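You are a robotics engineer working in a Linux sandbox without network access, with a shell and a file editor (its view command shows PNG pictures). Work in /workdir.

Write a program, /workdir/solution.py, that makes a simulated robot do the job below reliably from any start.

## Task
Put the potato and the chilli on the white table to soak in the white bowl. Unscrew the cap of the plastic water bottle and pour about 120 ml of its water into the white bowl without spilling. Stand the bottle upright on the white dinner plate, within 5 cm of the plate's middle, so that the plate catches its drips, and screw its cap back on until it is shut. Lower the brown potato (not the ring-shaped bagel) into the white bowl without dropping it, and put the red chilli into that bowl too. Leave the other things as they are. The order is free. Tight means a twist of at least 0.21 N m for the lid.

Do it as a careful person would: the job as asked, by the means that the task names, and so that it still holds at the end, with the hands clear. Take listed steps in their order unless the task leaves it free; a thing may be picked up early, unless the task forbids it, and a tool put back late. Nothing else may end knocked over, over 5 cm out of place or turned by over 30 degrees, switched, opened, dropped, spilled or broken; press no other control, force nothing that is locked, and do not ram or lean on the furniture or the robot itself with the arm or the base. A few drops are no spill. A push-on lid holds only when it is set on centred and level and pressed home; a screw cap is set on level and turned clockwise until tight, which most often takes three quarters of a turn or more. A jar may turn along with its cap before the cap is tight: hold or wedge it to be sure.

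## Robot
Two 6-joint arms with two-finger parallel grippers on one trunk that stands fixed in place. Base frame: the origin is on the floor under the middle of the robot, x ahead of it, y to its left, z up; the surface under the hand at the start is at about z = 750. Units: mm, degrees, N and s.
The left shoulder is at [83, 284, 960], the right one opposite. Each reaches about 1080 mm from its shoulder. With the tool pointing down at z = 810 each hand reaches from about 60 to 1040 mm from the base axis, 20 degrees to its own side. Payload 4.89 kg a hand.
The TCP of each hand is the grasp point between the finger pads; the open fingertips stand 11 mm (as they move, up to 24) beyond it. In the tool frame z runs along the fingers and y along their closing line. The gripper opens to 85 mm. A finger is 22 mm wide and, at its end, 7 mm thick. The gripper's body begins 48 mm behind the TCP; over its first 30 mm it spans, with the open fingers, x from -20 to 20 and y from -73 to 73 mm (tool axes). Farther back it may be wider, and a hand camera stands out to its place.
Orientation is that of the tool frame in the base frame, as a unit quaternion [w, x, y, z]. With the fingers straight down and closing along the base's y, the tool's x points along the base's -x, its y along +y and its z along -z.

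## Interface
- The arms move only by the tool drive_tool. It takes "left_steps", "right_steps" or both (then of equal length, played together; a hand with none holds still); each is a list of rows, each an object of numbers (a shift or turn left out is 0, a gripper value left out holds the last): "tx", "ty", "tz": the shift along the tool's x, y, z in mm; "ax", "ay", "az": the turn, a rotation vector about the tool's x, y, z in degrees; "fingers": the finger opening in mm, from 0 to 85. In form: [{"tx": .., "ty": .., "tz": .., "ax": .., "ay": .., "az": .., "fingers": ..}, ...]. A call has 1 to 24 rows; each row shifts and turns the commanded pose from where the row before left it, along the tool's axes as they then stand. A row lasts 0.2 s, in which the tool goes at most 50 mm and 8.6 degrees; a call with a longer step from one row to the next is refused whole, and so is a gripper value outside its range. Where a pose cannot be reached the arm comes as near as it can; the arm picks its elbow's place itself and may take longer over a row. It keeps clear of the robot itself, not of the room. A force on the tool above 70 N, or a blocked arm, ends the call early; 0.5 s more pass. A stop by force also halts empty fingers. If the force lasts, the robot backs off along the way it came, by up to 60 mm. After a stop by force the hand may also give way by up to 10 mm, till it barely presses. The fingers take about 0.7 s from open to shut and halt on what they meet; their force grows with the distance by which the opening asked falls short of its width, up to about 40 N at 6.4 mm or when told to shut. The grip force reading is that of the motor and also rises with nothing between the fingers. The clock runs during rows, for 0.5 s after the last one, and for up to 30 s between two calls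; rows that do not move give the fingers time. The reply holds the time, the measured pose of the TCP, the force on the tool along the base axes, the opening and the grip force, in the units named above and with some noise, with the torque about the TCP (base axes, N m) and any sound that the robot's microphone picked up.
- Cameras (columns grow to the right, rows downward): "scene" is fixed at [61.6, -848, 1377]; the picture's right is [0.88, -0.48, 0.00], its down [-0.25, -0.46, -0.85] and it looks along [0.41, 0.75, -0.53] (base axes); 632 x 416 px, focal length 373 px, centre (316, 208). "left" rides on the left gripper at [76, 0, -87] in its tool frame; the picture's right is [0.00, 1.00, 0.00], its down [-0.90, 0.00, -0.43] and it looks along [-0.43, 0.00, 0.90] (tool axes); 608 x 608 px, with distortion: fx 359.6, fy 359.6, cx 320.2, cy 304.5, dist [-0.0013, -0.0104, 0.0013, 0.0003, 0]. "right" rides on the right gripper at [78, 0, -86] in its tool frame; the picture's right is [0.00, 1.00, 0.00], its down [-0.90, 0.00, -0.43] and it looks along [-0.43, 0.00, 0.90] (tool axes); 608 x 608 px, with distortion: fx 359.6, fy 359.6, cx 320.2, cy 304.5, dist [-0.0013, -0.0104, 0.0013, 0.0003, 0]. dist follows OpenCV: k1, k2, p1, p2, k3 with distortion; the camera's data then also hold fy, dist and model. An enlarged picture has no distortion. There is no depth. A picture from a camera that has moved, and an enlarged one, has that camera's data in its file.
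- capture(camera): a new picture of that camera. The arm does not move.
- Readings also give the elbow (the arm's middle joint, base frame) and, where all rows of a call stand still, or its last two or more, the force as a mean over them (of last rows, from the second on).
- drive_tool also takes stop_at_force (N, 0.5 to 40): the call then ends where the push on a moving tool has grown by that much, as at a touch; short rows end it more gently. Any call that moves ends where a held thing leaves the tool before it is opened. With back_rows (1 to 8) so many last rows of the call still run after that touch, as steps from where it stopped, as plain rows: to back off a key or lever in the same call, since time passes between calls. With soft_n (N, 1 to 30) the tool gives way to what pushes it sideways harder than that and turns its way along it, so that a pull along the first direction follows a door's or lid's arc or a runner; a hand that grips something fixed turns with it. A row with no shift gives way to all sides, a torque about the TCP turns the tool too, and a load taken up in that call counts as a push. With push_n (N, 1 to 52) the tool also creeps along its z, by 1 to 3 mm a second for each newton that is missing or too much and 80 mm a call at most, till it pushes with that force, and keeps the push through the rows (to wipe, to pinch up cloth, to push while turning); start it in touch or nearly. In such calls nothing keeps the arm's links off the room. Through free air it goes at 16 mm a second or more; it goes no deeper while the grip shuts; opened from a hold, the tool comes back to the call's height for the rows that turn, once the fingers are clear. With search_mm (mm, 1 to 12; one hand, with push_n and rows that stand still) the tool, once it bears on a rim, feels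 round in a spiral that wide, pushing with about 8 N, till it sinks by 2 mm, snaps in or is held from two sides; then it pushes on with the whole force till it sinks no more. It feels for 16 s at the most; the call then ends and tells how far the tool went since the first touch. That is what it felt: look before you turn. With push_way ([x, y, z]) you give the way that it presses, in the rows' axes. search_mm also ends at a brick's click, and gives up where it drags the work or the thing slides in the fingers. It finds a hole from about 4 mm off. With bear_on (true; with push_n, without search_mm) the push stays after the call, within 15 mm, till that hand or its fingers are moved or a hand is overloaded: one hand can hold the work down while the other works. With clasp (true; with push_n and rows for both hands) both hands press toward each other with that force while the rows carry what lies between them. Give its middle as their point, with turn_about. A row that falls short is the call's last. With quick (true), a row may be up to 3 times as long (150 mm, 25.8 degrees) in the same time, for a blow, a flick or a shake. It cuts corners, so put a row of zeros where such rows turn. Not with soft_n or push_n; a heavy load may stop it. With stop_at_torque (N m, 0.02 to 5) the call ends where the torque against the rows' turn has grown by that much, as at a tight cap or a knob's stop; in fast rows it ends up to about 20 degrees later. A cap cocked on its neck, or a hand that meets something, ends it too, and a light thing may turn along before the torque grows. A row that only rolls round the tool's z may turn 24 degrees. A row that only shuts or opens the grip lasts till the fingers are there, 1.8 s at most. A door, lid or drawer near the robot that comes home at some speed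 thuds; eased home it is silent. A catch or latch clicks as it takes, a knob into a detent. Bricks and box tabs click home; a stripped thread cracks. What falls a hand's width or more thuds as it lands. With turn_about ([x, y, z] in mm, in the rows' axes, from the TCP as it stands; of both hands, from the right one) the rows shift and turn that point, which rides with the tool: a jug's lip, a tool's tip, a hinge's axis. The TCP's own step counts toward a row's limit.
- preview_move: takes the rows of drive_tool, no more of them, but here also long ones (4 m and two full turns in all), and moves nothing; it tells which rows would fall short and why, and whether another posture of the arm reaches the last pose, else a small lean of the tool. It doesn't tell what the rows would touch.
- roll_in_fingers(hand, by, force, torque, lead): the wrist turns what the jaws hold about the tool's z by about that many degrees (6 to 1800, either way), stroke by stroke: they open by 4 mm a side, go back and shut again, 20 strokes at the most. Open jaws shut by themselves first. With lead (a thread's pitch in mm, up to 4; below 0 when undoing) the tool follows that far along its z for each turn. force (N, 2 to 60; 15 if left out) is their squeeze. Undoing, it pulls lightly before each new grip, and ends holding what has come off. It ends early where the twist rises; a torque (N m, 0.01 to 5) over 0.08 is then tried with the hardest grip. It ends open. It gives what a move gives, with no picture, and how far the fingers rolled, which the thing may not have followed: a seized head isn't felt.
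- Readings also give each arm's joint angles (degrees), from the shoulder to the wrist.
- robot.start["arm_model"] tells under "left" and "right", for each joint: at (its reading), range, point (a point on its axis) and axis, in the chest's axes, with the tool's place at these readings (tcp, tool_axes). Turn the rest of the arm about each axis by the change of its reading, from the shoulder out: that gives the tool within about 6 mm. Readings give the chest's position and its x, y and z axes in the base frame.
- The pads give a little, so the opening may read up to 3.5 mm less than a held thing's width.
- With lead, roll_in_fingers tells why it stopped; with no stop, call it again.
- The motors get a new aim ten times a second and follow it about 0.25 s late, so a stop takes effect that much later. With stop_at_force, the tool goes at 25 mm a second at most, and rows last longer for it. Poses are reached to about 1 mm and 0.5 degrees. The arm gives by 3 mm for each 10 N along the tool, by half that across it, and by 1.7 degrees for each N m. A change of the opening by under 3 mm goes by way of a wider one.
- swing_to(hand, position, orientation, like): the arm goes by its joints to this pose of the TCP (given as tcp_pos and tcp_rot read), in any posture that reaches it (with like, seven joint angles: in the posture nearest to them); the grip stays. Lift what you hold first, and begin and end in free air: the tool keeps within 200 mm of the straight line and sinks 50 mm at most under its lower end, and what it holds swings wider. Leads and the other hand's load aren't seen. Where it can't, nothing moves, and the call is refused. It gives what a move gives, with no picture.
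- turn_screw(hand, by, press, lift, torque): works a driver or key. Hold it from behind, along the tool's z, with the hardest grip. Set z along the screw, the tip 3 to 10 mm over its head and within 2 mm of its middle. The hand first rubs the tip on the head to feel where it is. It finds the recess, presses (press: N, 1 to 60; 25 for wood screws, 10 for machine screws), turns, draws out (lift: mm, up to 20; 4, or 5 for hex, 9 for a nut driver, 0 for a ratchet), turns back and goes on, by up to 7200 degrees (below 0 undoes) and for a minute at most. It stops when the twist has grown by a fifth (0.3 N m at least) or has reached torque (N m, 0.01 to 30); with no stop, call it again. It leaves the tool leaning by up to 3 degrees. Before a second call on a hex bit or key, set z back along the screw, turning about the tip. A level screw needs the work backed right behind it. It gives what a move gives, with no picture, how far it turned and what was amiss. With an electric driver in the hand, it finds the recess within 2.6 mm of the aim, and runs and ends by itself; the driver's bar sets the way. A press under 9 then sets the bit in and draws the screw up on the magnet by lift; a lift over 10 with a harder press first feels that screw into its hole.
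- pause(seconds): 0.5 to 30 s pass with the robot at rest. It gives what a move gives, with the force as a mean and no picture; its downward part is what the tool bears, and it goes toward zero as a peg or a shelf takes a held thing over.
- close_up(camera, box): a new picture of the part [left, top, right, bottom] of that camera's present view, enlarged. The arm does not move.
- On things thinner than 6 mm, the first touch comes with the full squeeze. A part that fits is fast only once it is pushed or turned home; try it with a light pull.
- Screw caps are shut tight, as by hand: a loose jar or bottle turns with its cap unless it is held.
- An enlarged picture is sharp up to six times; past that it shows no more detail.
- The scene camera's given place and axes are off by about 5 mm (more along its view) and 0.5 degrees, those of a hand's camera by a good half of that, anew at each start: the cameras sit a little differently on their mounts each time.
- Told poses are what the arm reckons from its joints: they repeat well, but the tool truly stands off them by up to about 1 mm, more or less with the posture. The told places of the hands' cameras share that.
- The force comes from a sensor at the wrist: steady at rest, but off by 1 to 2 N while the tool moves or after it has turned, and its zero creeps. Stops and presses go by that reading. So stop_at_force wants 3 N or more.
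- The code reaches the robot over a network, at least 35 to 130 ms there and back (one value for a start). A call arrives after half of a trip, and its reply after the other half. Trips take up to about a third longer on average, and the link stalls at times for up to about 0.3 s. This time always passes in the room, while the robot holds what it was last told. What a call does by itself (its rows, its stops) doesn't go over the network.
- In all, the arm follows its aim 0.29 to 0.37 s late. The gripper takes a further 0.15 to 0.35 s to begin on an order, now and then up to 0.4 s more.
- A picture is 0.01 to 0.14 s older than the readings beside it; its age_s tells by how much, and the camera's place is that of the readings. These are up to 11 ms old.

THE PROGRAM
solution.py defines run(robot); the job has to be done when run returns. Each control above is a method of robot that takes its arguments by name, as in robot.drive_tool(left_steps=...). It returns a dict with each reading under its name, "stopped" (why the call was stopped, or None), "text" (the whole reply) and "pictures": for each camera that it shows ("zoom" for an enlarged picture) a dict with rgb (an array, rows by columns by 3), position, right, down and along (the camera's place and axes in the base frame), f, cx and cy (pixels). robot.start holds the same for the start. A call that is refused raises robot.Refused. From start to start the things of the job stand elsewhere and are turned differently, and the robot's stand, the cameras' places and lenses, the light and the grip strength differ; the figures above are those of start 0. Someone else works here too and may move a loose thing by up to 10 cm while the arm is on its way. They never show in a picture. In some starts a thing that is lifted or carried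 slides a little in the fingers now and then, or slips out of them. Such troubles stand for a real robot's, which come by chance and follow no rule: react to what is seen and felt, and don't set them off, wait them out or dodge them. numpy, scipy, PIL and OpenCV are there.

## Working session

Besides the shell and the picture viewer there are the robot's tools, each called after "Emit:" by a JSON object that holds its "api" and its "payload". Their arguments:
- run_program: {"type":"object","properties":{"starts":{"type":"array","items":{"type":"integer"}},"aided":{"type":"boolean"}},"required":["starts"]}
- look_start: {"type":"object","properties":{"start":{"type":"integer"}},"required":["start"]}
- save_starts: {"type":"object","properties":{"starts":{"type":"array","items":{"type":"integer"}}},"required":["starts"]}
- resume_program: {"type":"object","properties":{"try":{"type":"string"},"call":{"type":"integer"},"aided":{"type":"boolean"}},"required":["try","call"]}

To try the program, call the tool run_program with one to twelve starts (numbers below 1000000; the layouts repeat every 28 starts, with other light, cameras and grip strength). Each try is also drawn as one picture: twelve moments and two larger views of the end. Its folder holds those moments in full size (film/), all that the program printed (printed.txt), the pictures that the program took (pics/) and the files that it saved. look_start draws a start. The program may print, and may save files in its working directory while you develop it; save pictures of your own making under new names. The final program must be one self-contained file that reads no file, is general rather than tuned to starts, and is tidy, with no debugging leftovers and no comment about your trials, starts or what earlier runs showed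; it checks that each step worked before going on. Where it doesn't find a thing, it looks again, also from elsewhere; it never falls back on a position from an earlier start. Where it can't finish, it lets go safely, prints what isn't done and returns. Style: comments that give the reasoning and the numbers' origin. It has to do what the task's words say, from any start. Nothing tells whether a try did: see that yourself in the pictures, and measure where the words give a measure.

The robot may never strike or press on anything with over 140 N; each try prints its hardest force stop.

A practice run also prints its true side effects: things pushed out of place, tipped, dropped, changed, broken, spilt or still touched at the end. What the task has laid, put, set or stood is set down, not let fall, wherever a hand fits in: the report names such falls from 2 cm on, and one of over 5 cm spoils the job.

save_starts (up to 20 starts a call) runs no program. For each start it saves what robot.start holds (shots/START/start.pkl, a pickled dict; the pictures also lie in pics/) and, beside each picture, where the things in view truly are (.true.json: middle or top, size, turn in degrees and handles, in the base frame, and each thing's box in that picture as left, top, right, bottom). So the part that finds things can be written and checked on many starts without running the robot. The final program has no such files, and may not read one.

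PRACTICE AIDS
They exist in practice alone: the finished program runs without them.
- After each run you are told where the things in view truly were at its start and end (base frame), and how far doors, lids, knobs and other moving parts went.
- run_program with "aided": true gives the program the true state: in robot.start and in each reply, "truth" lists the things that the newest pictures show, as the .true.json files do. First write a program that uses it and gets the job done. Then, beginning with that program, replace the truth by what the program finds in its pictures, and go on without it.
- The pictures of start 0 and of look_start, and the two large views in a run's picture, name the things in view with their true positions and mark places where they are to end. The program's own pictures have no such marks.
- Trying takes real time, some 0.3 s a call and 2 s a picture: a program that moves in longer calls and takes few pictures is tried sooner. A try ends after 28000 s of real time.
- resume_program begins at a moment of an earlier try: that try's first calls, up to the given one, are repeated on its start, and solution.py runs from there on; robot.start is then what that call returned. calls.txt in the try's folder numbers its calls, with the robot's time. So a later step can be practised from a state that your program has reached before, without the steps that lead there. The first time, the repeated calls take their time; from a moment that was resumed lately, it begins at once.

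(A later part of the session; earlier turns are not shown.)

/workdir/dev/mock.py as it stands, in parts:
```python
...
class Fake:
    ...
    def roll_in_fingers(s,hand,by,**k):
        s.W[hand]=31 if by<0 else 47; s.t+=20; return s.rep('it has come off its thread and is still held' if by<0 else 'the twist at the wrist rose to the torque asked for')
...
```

```bash
cd /workdir; sed -n 1330,1850p solution.py
```

```text
        Across, the joints turn evenly: that keeps a level hand level and a bottle upright.
        """
        swings = wrist_of(start.joints) != wrist_of(goal.joints)
        # swing_to may sink by 50 mm and takes its own way, so it is made well over all things.
        heights = ((400 if "bottle" in self.table.places else 300, 480, 560) if swings
                   else (CARRY_HEIGHT, 300, 380, 480, 560))

        def free(leg):                     # it may begin close to things, but must lead away
            return leg and all(self.rooms(side, leg, **surroundings)
                               >= np.minimum(15, self.rooms(side, leg[:1], **surroundings) - 5))

        best, best_room = None, 8.0
        for height in heights:
            up, down = self.rise(side, start, height), self.rise(side, goal, height)
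            if not (free(up) and free(down)):
                continue
            count = int(np.abs(up[-1].joints - down[-1].joints).max() / 4) + 2
            across = [Posture(arm_chain(side, joints)[0], joints)
                      for joints in np.linspace(up[-1].joints, down[-1].joints, count)[1:-1]]
            room = self.room(side, across, **surroundings)
            if room > best_room:
                best, best_room = (up, across, down[::-1]), room
            if room > (50 if swings else 25):
                break
        return best

    @staticmethod
    def rise(side, start, height):
        """Postures straight up to that height, drawing in where the arm would be stretched out."""
        postures = [start]
        inward = heading(bearing(shoulder(side) - start.pose.point))
        while postures[-1].pose.point[2] < TABLE + height - 1:
            last = postures[-1]
            lift = min(40.0, TABLE + height - last.pose.point[2]) * UP
            steps = (posture(side, shifted(last.pose, lift + draw * inward), wrist_of(start.joints))
                     for draw in (0, 15, 30, 50))
            postures.append(next((step for step in steps if step), None))
            if postures[-1] is None:
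                return None
        return postures


# ---------------------------------------------------------------------------------------------
# Two arms at one table: getting somewhere, and finding things
# ---------------------------------------------------------------------------------------------
# Places (x, y to the hand's own side, height) and leans from which the hands survey the table.
# The first round covers all that is within reach; the others look from elsewhere.
SURVEY = (((400, 250, 570, 0), (720, 250, 550, 8)),
          ((300, 480, 540, -5), (650, 520, 520, 15), (800, 80, 470, 20)),
          ((550, 60, 450, 5), (330, 130, 450, -10), (520, 380, 430, 5)))


class Workplace:
    def __init__(self, robot):
        self.link = Link(robot)
        self.arms = [Arm(self.link, side) for side in SIDES]
        self.table = Table()
        self.plan = Planner(self.table)
        self.doubted = {}                  # by name: where a glance last missed a thing

    def partner(self, arm):
        return self.arms[1 - self.arms.index(arm)]

    def body(self, arm, postures=None):
        """Balls over the arm as it stands, or over all that it sweeps in these postures."""
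        return np.concatenate([self.plan.body(arm.side, each.joints, arm.width, arm.load)[0]
                               for each in postures or [arm.posture]])

    def route(self, arm, goal, others):
        return self.plan.route(arm.side, arm.posture, goal,
                               opening=arm.width, load=arm.load, others=others)

    @staticmethod
    def travel(arm, route):
        """Follow a route. Returns False if the robot refuses to turn the wrist over on it."""
        up, across, down = ([each.pose for each in leg] for leg in route)
        # At 150 mm/s the water stays well below the neck.
        pace = dict(step=30.0, spin=6.0) if arm.holds == "bottle" else {}
        if wrist_of(route[0][0].joints) == wrist_of(route[2][0].joints):
            stopped = arm.follow(up + across + down, **pace)
        else:
            try:
                stopped = arm.follow(up) or arm.swing(route[2][0]) or arm.follow(down)
            except NotAllowed:
                return False
        if stopped or np.linalg.norm(arm.pose.point - down[-1].point) > 8:
            raise Trouble(f"the {arm.side} arm did not get through: {stopped or 'it fell short'}")
        return True

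    def go(self, arm, goal, then=()):
        """Bring the arm to a posture. The other one first makes way for that and what follows."""
        partner = self.partner(arm)
        fixed = partner.holds == "bottle"
        for detour in (False, True):
            if detour:                                               # go round by a waiting place
                self.park(arm, self.body(partner), goal if fixed else None)
            route = None
            if fixed or gap(self.body(arm, [goal, *then]), self.body(partner)) > 40:
                route = self.route(arm, goal, self.body(partner))
            if not (route or fixed):
                route = self.route(arm, goal, None)
                swept = route and self.body(arm, [*itertools.chain(*route), *then])
                if route and not self.park(partner, swept):
                    route = None
            if route and self.travel(arm, route):
                return
        raise Trouble(f"there is no free way for the {arm.side} arm")

    def go_to_any(self, arm, choices):
        """Go to the cheapest of these postures to which there is a way; tells if there was one."""
        others = self.body(self.partner(arm))
        for choice in sorted(choices, key=arm.effort):
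            route = self.route(arm, choice.postures[0], others)
            if route and self.travel(arm, route):
                return True
        return False

    def park(self, arm, others, toward=None):
        """Go to a waiting place clear of the others (balls), with a way on toward a posture."""
        surroundings = dict(opening=arm.width, load=arm.load, others=others)
        parks = [park for park in self.plan.parks(arm.side, **surroundings)
                 if toward is None
                 or self.plan.route(arm.side, park.postures[0], toward, **surroundings)]
        return self.go_to_any(arm, parks)

    def clear_hands(self):
        """Bring both hands to waiting places, the upper one first."""
        for arm in sorted(self.arms, key=lambda arm: -arm.pose.point[2]):
            self.park(arm, self.body(self.partner(arm)))

    def photo(self, arm, picture=None, past_partner=True):
        """A picture from that hand. With past_partner, what the other arm may hide is left out."""
        picture = picture or self.link.call("capture", camera=arm.side)["pictures"][arm.side]
        in_the_way = list(self.body(self.partner(arm))) if past_partner else []
        if arm.holds != "bottle":
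            in_the_way += list(placed(arm.load, arm.pose))
        return Photo(picture, arm.pose, arm.width, arm.mount_error, in_the_way)

    def locate(self, name, photos, grid):
        """Note where the pictures show a thing; tells whether they do."""
        places = self.table.places
        if name in RIMS:
            found = find_rim(photos, grid, name, places.get(name))
        elif name == "bottle":
            found = find_by_colour(photos, grid, name) or find_open_bottle(photos, grid)
        else:
            may_be_in_bowl = name in SIZES and "bowl" in places
            found = (may_be_in_bowl and find_in_bowl(photos, places["bowl"], name)
                     or find_by_colour(photos, grid, name))
        if found:
            self.table.put(name, found.place, None if name not in SIZES else
                           vegetable_balls(name, found.footprint, self.table.floor(found.place)))
        return found is not None

    def survey_round(self, spots):
        """Pictures by each arm from these spots. An arm with a heavy load stays where it is."""
        photos = {arm: [] for arm in self.arms if arm.holds in (None, "cap")}
        for (x, y, height, lean), arm in itertools.product(spots, photos):
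            pose = Pose(MIRROR[arm.side] @ above((x, -y), height), pointing_down(0, lean))
            goal = posture(arm.side, pose, 1)
            others = self.body(self.partner(arm))
            if len(photos) == 2:
                self.go(arm, goal)
            elif (gap(self.body(arm, [goal]), others) < 40
                  or not self.go_to_any(arm, [Choice(0, [goal])])):
                continue
            photos[arm].append(self.photo(arm))
        return photos

    def first_survey(self):
        """Find the cameras' true places, the things of the job and the clutter."""
        pictures = self.link.robot.start["pictures"]
        start = {arm: self.photo(arm, pictures[arm.side]) for arm in self.arms}
        photos = []
        for arm, taken in self.survey_round(SURVEY[0]).items():
            taken.append(start[arm])
            arm.mount_error = mount_error(taken)
            for photo in taken:
                photo.origin = photo.origin + arm.mount_error @ photo.axes
            photos += taken
        missing = [name for name in ("plate", "bowl", "bottle", "potato", "chilli")
                   if not self.locate(name, photos, Grid.workspace(2.0))]
        grid = Grid.workspace(TABLE_CELL)
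        self.table.cells = grid.places[find_table(photos, grid)]
        self.table.set_clutter(find_clutter(photos, self.table.cells, self.table.known_balls()))
        self.search(missing, SURVEY[1:])

    def search(self, names, rounds=SURVEY):
        """Look over the whole table until these things are found; tells whether they were."""
        for spots in rounds:
            if names:
                photos = list(itertools.chain(*self.survey_round(spots).values()))
                names = [name for name in names
                         if not (photos and self.locate(name, photos, Grid.workspace(2.0)))]
        return not names

    def place_of(self, name):
        if name not in self.table.places and not self.search([name]):
            raise Trouble(f"the {name} was not found")
        return self.table.places[name]

    def watch(self, arm, middle, radius, past, not_from):
        """Bring the arm to where it sees a circle, clear of the other one in the postures past."""
        views = self.plan.viewpoints(arm.side, middle, radius, arm.width, arm.load,
                                     self.body(self.partner(arm), past))
        return self.go_to_any(arm, [view for view in views if all(
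            np.linalg.norm(view.postures[0].pose.point - point) > 100 for point in not_from)])

    def glance(self, arm, name):
        """Look for a thing near its place, from where the hand is; tells whether it is seen."""
        reach = 150 + RIMS.get(name, (40,))[0]               # it may have been moved by 100 mm
        grid = Grid.around(self.table.places[name], reach, 1.5 if name in RIMS else 1.0)
        return self.locate(name, [self.photo(arm)], grid)

    def still_there(self, arm, name, limit=10.0):
        """Whether a glance finds that a thing has stayed put. One that is not seen is doubted once;
        if a proper look then finds it at the same place, it was only hidden."""
        before = self.table.places[name]
        if self.glance(arm, name):
            return apart(before, self.table.places[name]) < limit
        earlier, self.doubted[name] = self.doubted.get(name), before
        return earlier is not None and apart(earlier, before) < limit

    def look_again(self, arm, name, past=None):
        """Go and take a proper look at a thing; returns how far it is from its last place."""
        before, tried = self.place_of(name), []
        radius = PLATE_RADIUS if name == "plate" else BOWL_RADIUS
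        point = above(before, CAP_TOP if name == "bottle" else 30)
        while len(tried) < 3 and self.watch(arm, point, radius, past, tried):
            if self.glance(arm, name):
                return apart(before, self.table.places[name])
            tried.append(arm.pose.point)
        if not self.search([name]):
            raise Trouble(f"the {name} is no longer to be seen")
        return apart(before, self.table.places[name])


# ---------------------------------------------------------------------------------------------
# The water
# ---------------------------------------------------------------------------------------------
HELD_CAP = np.array([(*(9 * way[:2]), 16, 9) for way in circle(8)])                 # tool frame
RING_IN_HAND = np.array([RING_HEIGHT - GRIP_HEIGHT, 0.0, 0.0])
NEAR_MIDDLE = 43.0                         # the 50 mm asked, less what the cameras may be off
THREAD_PITCH = 3.0
TIGHT = 0.40                               # N m: twice the 0.21 asked; the holder resists more
POUR_TOLERANCE = 7.0
# Half a degree of tilt makes 10 ml, so the first pour stops short and shows how far the tilt is
# off. It leaves enough for the second one to run as a steady stream.
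FIRST_POUR = 92.0
POUR_RATE, POUR_HOLD = 2.5, 3.0            # degrees/s and s: the stream stays under 25 ml/s


class WaterJob:
    def __init__(self, work):
        self.work, self.table, self.plan = work, work.table, work.plan
        self.holder = self.capper = None
        self.grip = None                   # the Choice by which the bottle was taken
        self.ring = RING_IN_HAND           # where the holder's camera last saw the seal ring
        self.foot = None                   # the height at which the held bottle stands, if it does
        self.origin = None                 # where it was taken from
        self.over_ring = np.zeros(3)       # from the ring as the holder sees it to the capper's TCP
        self.shut_gap = None               # between ring and cap, before the cap was first turned
        self.full = None                   # the ml in the bottle before the pour
        self.poured = 0.0
        self.capped = self.shut = True
        self.on_plate = False

    def undone(self):
        return ", ".join(what for what, done in (
            (f"pouring the water ({self.poured:.0f} ml are in the bowl)", self.enough_poured),
            ("shutting the bottle", self.shut),
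            ("standing it on the plate", self.on_plate)) if not done)

    @property
    def enough_poured(self):
        return self.poured > POUR_ML - POUR_TOLERANCE

    def near_plate(self, place):
        return apart(place, self.table.places["plate"]) < NEAR_MIDDLE

    def do(self):
        """The cap is taken off and put on at the same spot, so that the arms' errors cancel."""
        if self.holder and not self.holder.holds and self.holder.width < GRIP_WIDTH:
            self.free_slipped_bottle()
        if self.undone() and not (self.holder and self.holder.holds):
            self.take_bottle()
        if not (self.capped or self.capper.holds):
            attempt(self.fetch_cap)
        if not self.enough_poured:
            if self.capped:
                self.stand_bottle(for_cap=True)
                self.unscrew()
            self.pour()
        self.put_away()
        self.work.clear_hands()
        self.check_stand()

    def put_away(self):
        if not self.shut:
            self.stand_bottle(for_cap=True)
            if not (self.capped or self.capper.holds):
                self.fetch_cap()
            if self.capped:                # it is loose or askew: begin anew
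                self.unscrew()
            self.screw_on()
        if not self.on_plate:
            self.stand_bottle(for_cap=False)
        if self.holder.holds:
            self.release_bottle()

    def check_stand(self):
        """With the hands clear, see that the bottle stands near the plate's middle."""
        self.work.look_again(self.capper, "plate")
        self.on_plate = self.near_plate(self.work.place_of("bottle"))
        if not self.on_plate:
            raise Trouble("the bottle is off the plate's middle")

    def give_up(self):
        """Leave the bottle standing, if possible shut and on the plate; lay a held cap there."""
        if self.holder is None:
            return
        if self.holder.holds and attempt(self.put_away) and self.holder.holds:
            if not self.on_plate and attempt(partial(self.stand_bottle, for_cap=False)):
                self.work.go(self.holder, self.grip.postures[-1])
                self.set_bottle_down(self.grip.postures[3].pose)
            self.release_bottle()
        if self.capper.holds:
            spots = self.table.places["plate"] + 110 * circle(6)[:, :2]
            lays = [lay for spot in spots
                    for lay in self.plan.loose_cap_grips(self.capper.side, spot)]
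            if self.work.go_to_any(self.capper, lays):
                self.capper.shift(-(CAP_HOVER + 5) * UP, step=3, stop_at_force=4)
                self.capper.let_go(45)
                self.capper.shift(CAP_HOVER * UP)

    def choose_hands(self):
        for name in ("plate", "bowl", "bottle"):
            self.work.place_of(name)
        plans = [(arm, self.plan.holder_plan(arm.side, wrist))
                 for arm in self.work.arms if not arm.holds for wrist in (-1, 1)]
        plans = [(arm, grip) for arm, grip in plans if grip]
        if not plans:
            self.work.search(["plate", "bowl", "bottle"])            # for the next attempt
            raise Trouble("no hand reaches the bottle, the bowl and the plate")
        self.holder, self.grip = min(
            plans, key=lambda plan: plan[1].cost + 0.2 * plan[0].effort(plan[1]))
        self.capper = self.work.partner(self.holder)

    def see_standing_bottle(self):
        """Note where the holder's camera sees the bottle; returns how far that is from the plan."""
        ring, pose = find_ring(self.work.photo(self.holder)), self.holder.pose
        if ring is None:
            return None
        self.table.put("bottle", pose.point + pose.axes @ ring)
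        return apart(self.table.places["bottle"], self.grip.postures[3].pose.point)

    def take_bottle(self):
        for _ in range(6):
            self.choose_hands()
            holder = self.holder
            self.work.go(holder, self.grip.postures[0], then=self.grip.postures)
            if not self.work.still_there(holder, "bottle", 20):
                self.work.look_again(self.capper, "bottle")
                continue
            holder.follow([self.grip.postures[1].pose], step=25)
            off = self.see_standing_bottle()
            # The open fingers pass the bottle with 10 mm to spare, so look once more just before.
            for short in (45.0, 0.0):
                if off is None or off > 15:
                    break
                at = Pose(np.append(self.table.places["bottle"], holder.aim.point[2]),
                          holder.aim.axes)
                holder.follow([backed_off(at, 45), backed_off(at, short)], step=14)
                off = self.see_standing_bottle()
            else:
                self.origin = self.table.places["bottle"]
                if apart(self.origin, holder.pose.point) < 7:
                    self.close_on_bottle(self.table.floor(self.origin))
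                    return
            holder.follow([self.grip.postures[1].pose], step=20)
            if off is None:
                self.work.look_again(self.capper, "bottle")
        raise Trouble("the bottle could not be taken")

    def close_on_bottle(self, foot):
        if abs(self.holder.grip(0) - GRIP_WIDTH) > 7:
            self.holder.let_go()
            raise Trouble("the fingers did not shut on the bottle")
        self.ring = RING_IN_HAND
        self.holder.take("bottle", held_bottle_balls(self.mouth))
        self.table.remove("bottle")
        self.foot = foot

    def see_held_bottle(self):
        """Note how the bottle sits in the hand, in case it has slid; returns the picture."""
        photo = self.work.photo(self.holder)
        ring = find_ring(photo)
        if ring is not None and np.linalg.norm(ring - RING_IN_HAND) < 40:
            self.ring = ring
        if self.holder.holds:
            self.holder.load = held_bottle_balls(self.mouth)
        return photo

    def has_slid(self):
        """Whether the bottle has moved in the hand since the last look at it."""
        before = self.ring
        self.see_held_bottle()
        return np.linalg.norm((self.ring - before)[:2]) > 5          # the depth is seen less well

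    def stand_bottle(self, for_cap):
        """Stand the bottle on the plate, or where both hands reach if the cap is to be worked."""
        holder = self.holder
        for _ in range(4):
            stands = (self.plan.cap_stands(holder.side, holder.wrist, self.origin) if for_cap
                      else self.plan.plate_stands(holder.side, holder.wrist))
            stand = cheapest(stands, key=holder.effort)
            if stand is None:
                raise Trouble("there is no place within reach to stand the bottle")
            over, down = stand.postures[:2]
            self.foot, self.on_plate = None, False
            self.work.go(holder, over, then=[down])
            if self.table.floor(down.pose.point) > 0:
                if self.work.look_again(self.capper, "plate", past=[over, down]) > 12:
                    continue
                holder.follow([shifted(down.pose, 45 * UP)], step=20)
                if not self.work.still_there(self.capper, "plate"):
                    continue
            self.set_bottle_down(down.pose)
            return
        raise Trouble("the plate does not stay in one place")

    def set_bottle_down(self, spot):
        """Lower the bottle until it stands, and take it anew, so that it is upright in the hand."""
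        holder = self.holder
        self.see_held_bottle()
        sunk = max(RING_IN_HAND[0] - self.ring[0], 0)
        holder.follow([shifted(spot, (6 + sunk) * UP)], step=20)
        if not holder.follow([shifted(spot, -8 * UP)], step=1.2, stop_at_force=4):
            raise Trouble("the bottle did not come to stand")
        holder.let_go(76)
        holder.follow([spot], step=5)
        self.see_held_bottle()
        if abs(self.ring[2]) > 2:
            holder.shift(self.ring[2] * spot.axes[:, 2], step=5)
        self.close_on_bottle(self.table.floor(spot.point))
        self.see_held_bottle()
        self.on_plate = self.near_plate(holder.pose.point)

    def release_bottle(self):
        holder = self.holder
        self.table.put("bottle", holder.pose.point)
        holder.let_go()
        self.foot = None
        holder.follow([backed_off(holder.aim, STAND_OFF)], step=20)
        if self.see_standing_bottle() is None:
            self.work.look_again(self.capper, "bottle")

    def free_slipped_bottle(self):
        """The fingers may have caught the bottle by its neck: it has to stand before they open."""
        holder = self.holder
        self.on_plate = False
        if holder.width > 10:
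            holder.follow([Pose(above(holder.aim.point, GRIP_HEIGHT), holder.aim.axes)],
                          step=3, stop_at_force=4)
        self.release_bottle()

    def bring_capper(self, roll):
        """Bring the capper over the standing bottle; returns the point where it grips the cap."""
        pose = self.holder.pose
        point = above(pose.point + pose.axes @ self.ring, self.foot + CAP_GRIP) + self.over_ring
        hover = self.plan.cap_posture(self.capper.side, point + CAP_HOVER * UP, roll)
        if hover is None:
            raise Trouble("the second hand does not reach the cap")
        self.work.go(self.capper, hover)
        return point

    def cap_gap(self):
        return find_cap_gap(self.see_held_bottle(), self.ring)

    def come_down_on_cap(self, point):
        """Bring the open capper down to about that point, correcting twice by the cap's outline."""
        capper, top = self.capper, point[2] - TABLE - CAP_GRIP + CAP_TOP
        for rise in (30, 0):
            middle = find_cap_top(self.work.photo(capper, past_partner=False), point, top)
            if middle is not None and apart(middle, point) < 15:
                point = np.append(middle, point[2])
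            capper.follow([Pose(point + rise * UP, capper.aim.axes)], step=15, fingers=48)

    def fetch_cap(self):
        """Pick the cap up from where it fell, unless that was back onto the neck."""
        capper = self.capper
        capper.grip(OPEN)
        if self.foot is not None:
            neck = self.bring_capper(0)
            photo = self.work.photo(capper, past_partner=False)
            self.capped = find_cap_top(photo, neck, self.foot + CAP_TOP + THREAD_PITCH) is not None
            if self.capped:
                return
        place = self.work.place_of("cap")
        self.table.remove("cap")
        if not self.work.go_to_any(capper, self.plan.loose_cap_grips(capper.side, place)):
            raise Trouble("the fallen cap is out of reach")
        self.come_down_on_cap(capper.aim.point - CAP_HOVER * UP)
        if abs(capper.grip(20) - 2 * CAP_RADIUS) < 3:
            capper.take("cap", HELD_CAP)
        else:
            capper.grip(48)
        capper.shift(CAP_HOVER * UP, step=15)
        if not capper.holds:
            raise Trouble("the fallen cap could not be gripped")

    def unscrew(self):
        capper, cap_gap = self.capper, self.cap_gap()
        if self.shut_gap is None:
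            self.shut_gap = cap_gap
        told = self.bring_capper(0)
        self.come_down_on_cap(told + (cap_gap - self.shut_gap) * UP)
        self.shut = False
        for _ in range(3):
            reply = capper.roll(by=-720, force=40, torque=1.5, lead=-THREAD_PITCH)
            if "come off" in (reply["stopped"] or ""):
```

```bash
cd /workdir; sed -n 1850,2120p solution.py
```

```text
            if "come off" in (reply["stopped"] or ""):
                break
        else:
            raise Trouble(f"the cap did not come off: {reply['stopped']}")
        # The arms disagree by a mm or two. Here the cap is right over the neck: note by how much.
        self.over_ring = self.over_ring + (capper.pose.point - told) * (1, 1, 0)
        capper.take("cap", HELD_CAP)
        self.capped = False
        capper.follow([shifted(capper.aim, 15 * UP)], step=4)
        capper.follow([shifted(capper.aim, 50 * UP)], step=20)

    def water_left(self):
        """The ml in the bottle, which is upright in the hand."""
        for _ in range(3):
            photo, pose = self.see_held_bottle(), self.holder.pose
            foot = pose.point + pose.axes[:, 0] * (self.ring[0] - RING_HEIGHT)
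            level = find_water_level(photo, Pose(foot, pose.axes[:, [1, 2, 0]]))
            if level is not None:
                return water_volume(level)
            self.work.link.call("pause", seconds=1)                  # let the surface settle
        raise Trouble("the water's level is not to be seen")

    def pour(self):
        """Pour, measure and top up. What a pour fell short by tells how far the tilt is off."""
        left, extra = self.water_left(), 0.0
        self.full = self.full or left
        self.poured = self.full - left
        for _ in range(7):
            if self.enough_poured:
                return
            # A call holds still for 0.5 s after its last row, and the arm is 0.3 s late.
            needed = partial(tilt_that_pours, left, rate=POUR_RATE, hold=POUR_HOLD + 0.8)
            tilt = needed((POUR_ML if self.poured > 10 else FIRST_POUR) - self.poured) + extra
            if self.tip(self.get_ready_to_pour(), tilt_that_keeps(left) - 3, tilt):
                before, left = left, self.water_left()
                self.poured = self.full - left
                off = tilt - needed(max(before - left, 1))
                extra += min(0.7 * (off - extra), 3)                 # a part of the error is chance
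        raise Trouble("the water does not run")

    @property
    def mouth(self):
        return self.ring + (MOUTH_HEIGHT - RING_HEIGHT, 0, 0)

    def get_ready_to_pour(self):
        """Bring the upright bottle beside the bowl, and the capper to where it watches the bowl."""
        for _ in range(4):
            choice = cheapest(self.plan.pours(self.holder.side, self.holder.wrist, self.mouth),
                              key=self.holder.effort)
            if choice is None:
                raise Trouble("there is no room to pour")
            self.foot, self.on_plate = None, False
            self.work.go(self.holder, choice.postures[0], then=choice.postures)
            moved = self.work.look_again(self.capper, "bowl", past=choice.postures)
            if not self.has_slid() and moved < 8:
                return choice.detail
        raise Trouble("the bowl or the bottle does not stay in place")

    def tip(self, pour, dry_tilt, tilt):
        """Tip briskly while no water runs yet, then slowly about the lip, and come back."""
        holder, bowl = self.holder, self.table.places["bowl"]
        lead_in = pour_lead_in(pour, bowl, dry_tilt - 6, self.mouth)
        # Check bowl and bottle before the hand sinks below the rim, and before the water runs.
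        for first, last in ((0, 4), (4, 5)):
            if (holder.follow(lead_in[first:last], step=25, spin=5)
                    or not self.work.still_there(self.capper, "bowl") or self.has_slid()):
                holder.follow(lead_in[last - 2::-1], step=25, spin=5)
                return False
        dry, wet = (pour_pose(pour, bowl, each, self.mouth) for each in (dry_tilt, tilt))
        stopped = (holder.follow([dry], step=5, spin=1.5)
                   or holder.follow([wet], spin=0.2 * POUR_RATE))    # a row lasts 0.2 s
        if not stopped:
            self.work.link.call("pause", seconds=POUR_HOLD)
        holder.follow(lead_in[::-1], step=25, spin=5)
        return True

    def screw_on(self):
        capper = self.capper
        for _ in range(4):
            point = self.bring_capper(CAP_WIND)
            if self.seat_cap(Pose(point, capper.aim.axes)):
                break
            capper.shift(30 * UP, step=8)
        else:
            raise Trouble("the cap does not go onto the neck")
        # The thread has to hold the cap before the fingers first open, so begin with one long turn.
        capper.drive([{"az": 10}] * 22, push_n=6, stop_at_torque=0.8)
        capper.take(None, NOTHING)
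        self.capped = True
        for _ in range(3):
            reply = capper.roll(by=540, force=30, torque=TIGHT, lead=THREAD_PITCH)
            if "torque" in (reply["stopped"] or ""):
                break
        else:
            raise Trouble(f"the cap did not get tight: {reply['stopped']}")
        capper.shift(CAP_HOVER * UP, step=25, fingers=OPEN)
        if self.cap_gap() > self.shut_gap + THREAD_PITCH / 2:
            raise Trouble("the cap is tight, but not down on the neck")
        self.shut = True

    def seat_cap(self, shut):
        """Lower the cap onto the neck; tells whether it got there.

        On the thread's start it is 3 to 6 mm above its shut place. On the neck's rim it is 9 mm
        above it, and has to be felt into place.
        """
        capper, seated = self.capper, shut.point[2] + 7
        capper.follow([shifted(shut, 40 * UP), shifted(shut, 15 * UP)], step=15)
        capper.follow([shifted(shut, -3 * UP)], step=1, stop_at_force=4)
        if capper.pose.point[2] > seated:
            capper.drive([{}, {}], push_n=6, search_mm=5)
        return capper.pose.point[2] <= seated


# ---------------------------------------------------------------------------------------------
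# The potato and the chilli
# ---------------------------------------------------------------------------------------------
RELEASE = {"potato": 9.0, "chilli": 6.0}   # opening by that much frees it and still fits the bowl


class VegetableJob:
    def __init__(self, work, name):
        self.work, self.table, self.plan, self.name = work, work.table, work.plan, name
        self.grip = None

    def undone(self):
        return f"putting the {self.name} into the bowl"

    def do(self):
        for _ in range(5):
            arm = next((arm for arm in self.work.arms if arm.holds == self.name), None)
            if arm is None:
                self.work.place_of("bowl")
                self.work.place_of(self.name)
                if self.table.in_bowl(self.name):
                    return
                arm, self.grip = self.choose_grip()
            try:
                if arm.holds or self.pick(arm):
                    self.lay(arm)
            except Slipped:
                self.table.remove(self.name)
                arm.follow([backed_off(arm.aim, 60)], step=15)
                arm.grip(OPEN)
        raise Trouble("it kept getting away")

    def load_at(self, pose):
        """The lying thing's balls in the frame of a tool at that pose."""
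        balls = self.table.balls[self.name]
        return np.column_stack([(balls[:, :3] - pose.point) @ pose.axes, balls[:, 3]])

    def choose_grip(self):
        """The hand and the grip that cost least, with the best way into the bowl counted in."""
        options, opening = [], SIZES[self.name][1] + RELEASE[self.name]
        for arm in (arm for arm in self.work.arms if not arm.holds):
            rated = []
            for grip in sorted(self.plan.vegetable_grips(arm.side, self.name), key=arm.effort):
                at = grip.postures[-1].pose
                # Grips from the same side fare alike in the bowl, so only the cheapest is tried.
                if all(angle_between(at.axes, axes) > 90 for axes in rated):
                    load = self.load_at(at)
                    drop = cheapest(self.plan.bowl_drops(arm.side, load, opening, at.axes))
                    if drop:
                        rated.append(at.axes)
                        options.append((arm.effort(grip) + drop.cost, arm, grip))
        if not options:
            self.work.search(["bowl", self.name])                    # for the next attempt
            raise Trouble(f"no hand reaches the {self.name} and the bowl")
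        return min(options, key=lambda option: option[0])[1:]

    def pick(self, arm):
        """Look from close by, and take the thing if it is still there; tells whether it is held."""
        before = self.table.places[self.name]
        self.work.go(arm, self.grip.postures[0], then=self.grip.postures)
        if not self.work.glance(arm, self.name):
            self.work.look_again(arm, self.name)
            return False
        grip = cheapest(self.plan.vegetable_grips(arm.side, self.name), key=arm.effort)
        if (grip is None or apart(before, self.table.places[self.name]) > 25
                or angle_between(grip.postures[0].pose.axes, arm.aim.axes) > 40):
            return False
        self.grip = grip
        hover, near, at = (each.pose for each in grip.postures)
        arm.follow([between(hover, near, 0.5)], step=25)
        if not self.work.still_there(arm, self.name, 6):
            return False
        arm.follow([near], step=12, fingers=grip.detail)
        arm.follow([at], step=5, stop_at_force=6)
        load, width = self.load_at(arm.pose), SIZES[self.name][1]
        if abs(arm.grip(0) - width) < 0.2 * width + 8:
            arm.take(self.name, load)
            self.table.remove(self.name)
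            arm.shift(20 * UP, step=8)
            arm.follow([hover], step=25)
            return True
        arm.let_go(grip.detail)
        arm.follow([hover], step=25)
        arm.grip(OPEN)
        return False

    def lay(self, arm):
        """Lower the thing until it touches in the bowl, let go, and see whether it lies there."""
        axes_at_grip, opening = self.grip.postures[-1].pose.axes, arm.width + RELEASE[self.name]
        for _ in range(4):
            drop = cheapest(self.plan.bowl_drops(arm.side, arm.load, opening, axes_at_grip),
                            key=arm.effort)
            if drop is None:
                raise Trouble("the bowl is out of reach")
            self.work.go(arm, drop.postures[0], then=drop.postures)
            before = self.table.places["bowl"]
            # The hand's own camera is nearer and shares its errors, but the load may hide too much.
            if not self.work.glance(arm, "bowl"):
                self.work.look_again(self.work.partner(arm), "bowl", past=drop.postures)
            if apart(before, self.table.places["bowl"]) < 10:
                hover, over, down = (shifted(each.pose, (*self.table.places["bowl"] - before, 0))
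                                     for each in drop.postures)
                arm.follow([over], step=20)
                if self.work.still_there(arm, "bowl"):
                    break
        else:
            raise Trouble("the bowl does not stay in one place")
        arm.follow([shifted(down, 35 * UP)], step=12)
        for force in (3, 6):               # a light touch high up may be only the sensor's noise
            if arm.pose.point[2] > down.point[2] + 8:
                arm.follow([shifted(down, -3 * UP)], step=2.5, stop_at_force=force)
        arm.let_go(opening)
        arm.follow([over], step=10)
        arm.follow([hover], step=25, fingers=OPEN)
        photo = self.work.photo(arm)
        for name in ("bowl", self.name):
            self.work.locate(name, [photo], Grid.around(down.point, 190, 1.5))

    def give_up(self):
        """Lay a thing that is still held back where it was taken."""
        for arm in self.work.arms:
            if arm.holds == self.name:
                self.work.go(arm, self.grip.postures[0], then=self.grip.postures)
                arm.follow([self.grip.postures[-1].pose], step=5, stop_at_force=4)
                arm.let_go(self.grip.detail)
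                arm.follow([self.grip.postures[0].pose], step=25)


def attempt(step):
    """Take a step; returns what ended it early, or None."""
    try:
        step()
    except (Trouble, ValueError, cv2.error) as trouble:      # an odd picture may defeat a fit
        return trouble
    return None


def run(robot):
    work = Workplace(robot)
    trouble = attempt(work.first_survey)
    if trouble:
        print(f"Nothing is done: {trouble}.")
        return
    water = WaterJob(work)
    for job in (water, VegetableJob(work, "potato"), VegetableJob(work, "chilli")):
        # A job goes on from wherever it got to, so it is worth taking up again.
        for _ in range(4):
            trouble = attempt(job.do)
            if trouble is None:
                break
        else:
            attempt(job.give_up)
            print(f"Not done: {job.undone()} ({trouble}).")
    trouble = attempt(work.clear_hands)
    if trouble:
        print(f"Not done: bringing the hands clear ({trouble}).")
    print(f"About {water.poured:.0f} ml of water are in the bowl.")
```

```bash
cd /workdir; cp solution.py dev/final_016.py; cat > solution.py <<'EOF'
def run(robot):
    s = robot.start
    print(s['text'][:1500])
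    hand = 'left' if s['left_grip_width'] < 55 else 'right'
    for tq in (0.21, 0.4):
        r = robot.roll_in_fingers(hand=hand, by=120, force=30, torque=tq, lead=3)
        print(tq, [l for l in r['text'].split('\n') if not l.startswith(('left', 'right', 'chest'))])
        r = robot.capture(camera='scene')
        print([(t['name'], t['centre'], t['yaw']) for t in r.get('truth') or [] if t['name'] in ('lid', 'still water bottle')])
EOF
```

```text
(no output)
```

Emit:
{"api": "resume_program", "payload": {"try": "016_start5615", "call": 83, "aided": true}}

```text
start 5615: the program ran to its end; ended at 214 s after 4 calls; force stops 0; side effects: cold water bottle is still touched; picture: runs/017_start5615/film.png
truly, at the start (base frame, mm): still water bottle middle [394.0, -76.0, 856.0], turned -155.0 degrees; cereal bowl middle [437.0, 99.0, 784.0], turned -124.0 degrees; dinner plate middle [581.0, -374.0, 762.0], turned 88.0 degrees; potato middle [518.0, 328.0, 774.0], turned 171.0 degrees; chilli middle [988.0, -54.0, 759.0], turned 34.0 degrees; lid middle [394.0, -76.0, 960.0], turned -155.0 degrees; wide usb plug middle [646.0, 288.0, 753.0], turned -140.0 degrees; raisin bagel middle [810.0, 43.0, 769.0]
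truly, at the end (base frame, mm): still water bottle middle [392.0, -76.0, 857.0], turned -144.0 degrees; cereal bowl middle [437.0, 99.0, 784.0], turned -124.0 degrees; dinner plate middle [581.0, -374.0, 762.0], turned 88.0 degrees; potato middle [518.0, 328.0, 774.0], turned 171.0 degrees; chilli middle [988.0, -54.0, 759.0], turned 34.0 degrees; lid middle [392.0, -76.0, 960.0], turned -94.0 degrees; raisin bagel middle [810.0, 43.0, 769.0]
truly, parts that move: laptop lid turns from 0 (shut) to 125 (open) degrees: 108.1 at the start, 108.1 to 108.1 on the way, 108.1 at the end; laptop power button slides from 0 (shut) to 2 (open) mm: -0 at the start, -0 to -0 on the way, -0 at the end
clock: 185.7
left_tcp_pos: [391.9, -76.0, 977.2]
left_tcp_rot: [0.0, 0.806, 0.592, 0.004]
left_ft_force: [0.0, -8.6, 2.2]
left_mean force: [0.22, -8.71, 2.4]
left_moment: [1.24, -0.11, 0.04]
left_grip_width: 47.1
left_finger_force: 0.1
left_joint angles: [43.4, 16.2, 0.0, 96.1, 112.4, 90.5, -64.0]
left_elbow: [141.9, 333.0, 1368.0]
right_tcp_pos: [393.1, -76.3, 864.3]
right_tcp_rot: [0.685, -0.182, -0.681, -0.183]
right_ft_force: [-0.2, -0.1, -0.2]
right_mean force: [0.16, 0.05, -0.4]
right_moment: [-0.03, 0.08, 0.0]
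right_grip_width: 63.2
right_finger_force: 44.4
right_joint angles: [9.1, 46.5, 0.0, 91.1, 47.2, 51.0, -0.3]
right_elbow: [363.0, -364.2, 1252.9]
chest position: [0.1, 0.1, 960.0]
chest axes: [[1.0, 0.0, 0.0], [0.0, 1.0, 0.0], [0.0, 0.0, 1.0]]
fingers rolled: 38.0
strokes: 2
stopped: the twist at the wrist rose to the torque asked for
0.21 ['clock: 199.9', 'fingers rolled: 1.0', 'strokes: 2', 'stopped: the twist at the wrist rose to the torque asked for']
[('still water bottle', [392.0, -76.0, 857.0], -144.0), ('lid', [392.0, -76.0, 960.0], -95.0)]
0.4 ['clock: 213.5', 'fingers rolled: 0.0', 'strokes: 2', 'stopped: the twist at the wrist rose to the torque asked for']
[('still water bottle', [392.0, -76.0, 857.0], -144.0), ('lid', [392.0, -76.0, 960.0], -94.0)]
```

```bash
cd /workdir; cp dev/final_016.py solution.py; md5sum solution.py; grep -h "roll_" runs/01[0-5]*/log.txt | grep "'by': 540" | sed -e "s/{'by.*STOP//" | cut -c1-220 | head -50
```

```text
40e8a67f9097f639a62a79829e1d47b6  solution.py
   #82 roll_ r t185 w969 p[ 333.4 -325.1  984.6] F[ 0.  -0.1  0. ] g47.2/0.1  the twist at the wrist rose to the torque asked for ['fingers rolled: 39.0', 'strokes: 2']
   #83 roll_ r t192 w1003 p[ 636.8 -271.8  983.6] F[ 0.  -0.3  0.7] g47.2/0.1  the twist at the wrist rose to the torque asked for ['fingers rolled: 38.0', 'strokes: 2']
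   #83 roll_ r t193 w1037 p[ 600.  -367.9  984. ] F[-0.1  0.2 -0.2] g46.5/0.0  the twist at the wrist rose to the torque asked for ['fingers rolled: 39.0', 'strokes: 2']
   #81 roll_ r t200 w973 p[ 372.7 -225.7  985.1] F[ 0.5  0.2 -0.3] g47.2/0.0  the twist at the wrist rose to the torque asked for ['fingers rolled: 37.0', 'strokes: 2']
   #85 roll_ r t203 w1006 p[ 556.  -259.5  984.1] F[0.3 0.  0.7] g47.2/0.0  the twist at the wrist rose to the torque asked for ['fingers rolled: 38.0', 'strokes: 2']
   #86 roll_ r t204 w1017 p[ 722.  -282.   984.2] F[ 0.2 -0.4  0.6] g47.2/0.1  the twist at the wrist rose to the torque asked for ['fingers rolled: 39.0', 'strokes: 2']
   #82 roll_ r t191 w997 p[ 734.4 -157.9  976.6] F[-0.4 -1.3 -0.5] g47.2/0.1  the twist at the wrist rose to the torque asked for ['fingers rolled: 39.0', 'strokes: 2']
   #83 roll_ r t198 w988 p[ 753.7 -196.   985.3] F[-0.3  0.5 -0.2] g47.6/0.1  the twist at the wrist rose to the torque asked for ['fingers rolled: 38.0', 'strokes: 2']
   #80 roll_ l t188 w974 p[431.6 427.5 975.9] F[ 0.9 -0.2  0.6] g47.3/0.2  the twist at the wrist rose to the torque asked for ['fingers rolled: 38.0', 'strokes: 2']
   #90 roll_ l t211 w1115 p[408.7 242.6 975.4] F[-0.4  0.2 -0.2] g47.2/0.0  the twist at the wrist rose to the torque asked for ['fingers rolled: 38.0', 'strokes: 2']
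   #78 roll_ l t175 w926 p[394.9 -76.5 976.7] F[ 0.1  0.5 -0.4] g47.5/0.0  the twist at the wrist rose to the torque asked for ['fingers rolled: 39.0', 'strokes: 2']
   #95 roll_ r t216 w1191 p[ 701.9 -317.1  984.9] F[-0.7 -0.7 -0.1] g47.7/0.0  the twist at the wrist rose to the torque asked for ['fingers rolled: 39.0', 'strokes: 2']
   #84 roll_ r t202 w832 p[ 497.1 -362.5  984.2] F[ 0.3  0.2 -0.2] g47.5/0.0  the twist at the wrist rose to the torque asked for ['fingers rolled: 38.0', 'strokes: 2']
   #82 roll_ r t198 w882 p[ 597.5 -369.2  983.8] F[-0.8  0.8 -0.4] g46.4/0.1  the twist at the wrist rose to the torque asked for ['fingers rolled: 38.0', 'strokes: 2']
   #82 roll_ r t196 w843 p[ 634.6 -270.6  983.8] F[ 0.4 -0.1  0.3] g47.2/0.1  the twist at the wrist rose to the torque asked for ['fingers rolled: 38.0', 'strokes: 2']
   #78 roll_ l t191 w844 p[357.7 203.5 977. ] F[ 0.  -0.7 -0.1] g47.4/0.1  the twist at the wrist rose to the torque asked for ['fingers rolled: 38.0', 'strokes: 2']
   #78 roll_ l t191 w798 p[484.4 235.3 975.8] F[-0.1  0.1 -0.4] g47.3/0.0  the twist at the wrist rose to the torque asked for ['fingers rolled: 37.0', 'strokes: 2']
   #83 roll_ r t193 w864 p[ 440.5 -295.4  984.4] F[-0.7 -0.1  0.7] g46.5/0.0  the twist at the wrist rose to the torque asked for ['fingers rolled: 39.0', 'strokes: 2']
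   #83 roll_ r t204 w864 p[ 640.8 -292.4  984.2] F[ 0.  -0.3  0. ] g46.4/0.1  the twist at the wrist rose to the torque asked for ['fingers rolled: 38.0', 'strokes: 2']
   #82 roll_ r t191 w874 p[ 331.8 -319.6  983.9] F[0.  0.4 0.1] g47.3/0.0  the twist at the wrist rose to the torque asked for ['fingers rolled: 38.0', 'strokes: 2']
   #81 roll_ r t189 w818 p[ 331.  -322.4  983.8] F[0.3 0.1 0.3] g47.3/0.0  the twist at the wrist rose to the torque asked for ['fingers rolled: 39.0', 'strokes: 2']
   #79 roll_ l t186 w799 p[484.5 236.5 977.1] F[ 0.3 -0.4 -0.1] g47.7/0.1  the twist at the wrist rose to the torque asked for ['fingers rolled: 38.0', 'strokes: 2']
   #83 roll_ r t209 w859 p[ 752.5 -244.9  984.5] F[-0.3 -0.3  0.3] g46.4/0.1  the twist at the wrist rose to the torque asked for ['fingers rolled: 38.0', 'strokes: 2']
   #83 roll_ r t202 w844 p[ 754.9 -197.3  983.7] F[-0.3  0.4 -0.8] g47.1/0.1  the twist at the wrist rose to the torque asked for ['fingers rolled: 39.0', 'strokes: 2']
   #94 roll_ r t215 w1204 p[ 601.2 -368.3  985. ] F[-0.3 -0.3  0.2] g46.3/0.1  the twist at the wrist rose to the torque asked for ['fingers rolled: 38.0', 'strokes: 2']
   #108 roll_ r t229 w1288 p[ 715.7 -276.1  984.2] F[-0.6  0.2  0.3] g47.2/0.1  the twist at the wrist rose to the torque asked for ['fingers rolled: 39.0', 'strokes: 2']
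   #93 roll_ r t201 w1149 p[ 751.8 -247.   984.2] F[-0.2 -0.1 -0.1] g46.5/0.0  the twist at the wrist rose to the torque asked for ['fingers rolled: 40.0', 'strokes: 2']
   #85 roll_ l t197 w1135 p[412.6 242.2 975.5] F[ 0.2  0.3 -0.2] g47.2/0.0  the twist at the wrist rose to the torque asked for ['fingers rolled: 38.0', 'strokes: 2']
   #95 roll_ r t226 w1235 p[ 583.6 -286.6  984.4] F[-0.7  0.4 -0.5] g47.2/0.0  the twist at the wrist rose to the torque asked for ['fingers rolled: 39.0', 'strokes: 2']
   #94 roll_ r t220 w1183 p[ 558.8 -303.7  984.7] F[ 0.  -0.6 -0.6] g47.3/0.1  the twist at the wrist rose to the torque asked for ['fingers rolled: 39.0', 'strokes: 2']
   #87 roll_ l t199 w1144 p[423.8 165.5 977. ] F[ 0.   0.1 -0.2] g46.4/0.1  the twist at the wrist rose to the torque asked for ['fingers rolled: 38.0', 'strokes: 2']
   #96 roll_ r t220 w1199 p[ 579.1 -445.1  984.2] F[-0.6 -0.4 -0.1] g46.3/0.0  the twist at the wrist rose to the torque asked for ['fingers rolled: 39.0', 'strokes: 2']
   #92 roll_ r t204 w1142 p[ 638.5 -270.5  983.7] F[ 0.6 -0.3  0.4] g47.2/0.0  the twist at the wrist rose to the torque asked for ['fingers rolled: 39.0', 'strokes: 2']
   #91 roll_ r t201 w1149 p[ 379.3 -226.5  985.5] F[ 0.1 -0.6 -0.2] g47.2/0.1  the twist at the wrist rose to the torque asked for ['fingers rolled: 38.0', 'strokes: 2']
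   #87 roll_ l t193 w1085 p[330.   13.9 978.1] F[-0.1  0.7 -0.7] g47.2/0.0  the twist at the wrist rose to the torque asked for ['fingers rolled: 38.0', 'strokes: 2']
   #93 roll_ r t210 w1135 p[ 753.7 -197.8  985.3] F[ 0.5  0.  -0.5] g47.3/0.0  the twist at the wrist rose to the torque asked for ['fingers rolled: 39.0', 'strokes: 2']
   #63 roll_ r t151 w400 p[ 750.8 -248.2  984.2] F[ 0.2  0.  -0.1] g46.5/0.0  the twist at the wrist rose to the torque asked for ['fingers rolled: 38.0', 'strokes: 2']
   #106 roll_ r t236 w858 p[ 635.6 -268.9  984.3] F[-0.4  0.6 -0.2] g47.7/0.0  the twist at the wrist rose to the torque asked for ['fingers rolled: 38.0', 'strokes: 2']
   #110 roll_ r t277 w1012 p[ 721.5 -270.6  994.4] F[ 0.   0.2 -0.1] g46.8/0.1 {'by': 540, 'force': 30, 'torque': 0.4, 'lead': 3.0} ['fingers rolled: 540.0', 'strokes: 4']
   #111 roll_ r t320 w1121 p[ 720.4 -271.1  993.8] F[-0.3  0.1 -0.3] g46.8/0.0 {'by': 540, 'force': 30, 'torque': 0.4, 'lead': 3.0} ['fingers rolled: 540.0', 'strokes: 4']
   #112 roll_ r t363 w1220 p[ 719.8 -270.8  994.8] F[-0.2  0.1 -0.4] g46.8/0.0 {'by': 540, 'force': 30, 'torque': 0.4, 'lead': 3.0} ['fingers rolled: 540.0', 'strokes: 4']
   #102 roll_ r t226 w797 p[ 734.6 -155.2  975.7] F[0.1 0.4 0. ] g47.2/0.0  the twist at the wrist rose to the torque asked for ['fingers rolled: 37.0', 'strokes: 2']
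   #97 roll_ l t226 w701 p[357.6 202.9 977.1] F[ 1.9  3.8 -1.3] g47.7/0.1  the twist at the wrist rose to the torque asked for ['fingers rolled: 39.0', 'strokes: 2']
   #95 roll_ l t231 w759 p[409.3 240.2 976.7] F[-0.7  4.8  4.8] g47.2/0.1  the twist at the wrist rose to the torque asked for ['fingers rolled: 38.0', 'strokes: 2']
   #102 roll_ r t227 w698 p[ 640.2 -289.6  983.6] F[-4.4  9.5  7.3] g47.4/0.1  the twist at the wrist rose to the torque asked for ['fingers rolled: 38.0', 'strokes: 2']
   #105 roll_ r t224 w745 p[ 585.8 -287.5  983.7] F[ 2.9 -8.7  5.5] g47.2/0.0  the twist at the wrist rose to the torque asked for ['fingers rolled: 39.0', 'strokes: 2']
   #121 roll_ r t257 w812 p[ 555.  -261.7  984. ] F[-1.9  2.9  1.5] g47.2/0.0  the twist at the wrist rose to the torque asked for ['fingers rolled: 39.0', 'strokes: 2']
   #96 roll_ r t217 w727 p[ 753.5 -249.5  984.6] F[ 4.  10.5 -2.9] g46.5/0.1  the twist at the wrist rose to the torque asked for ['fingers rolled: 39.0', 'strokes: 2']
   #99 roll_ r t205 w666 p[ 585.4 -287.   984.5] F[ 3.2 -9.1  5.4] g47.2/0.1  the twist at the wrist rose to the torque asked for ['fingers rolled: 39.0', 'strokes: 2']
   #101 roll_ r t214 w729 p[ 600.6 -366.1  983.8] F[-0.6 -1.2 -1.7] g46.1/0.0  the twist at the wrist rose to the torque asked for ['fingers rolled: 39.0', 'strokes: 2']
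```

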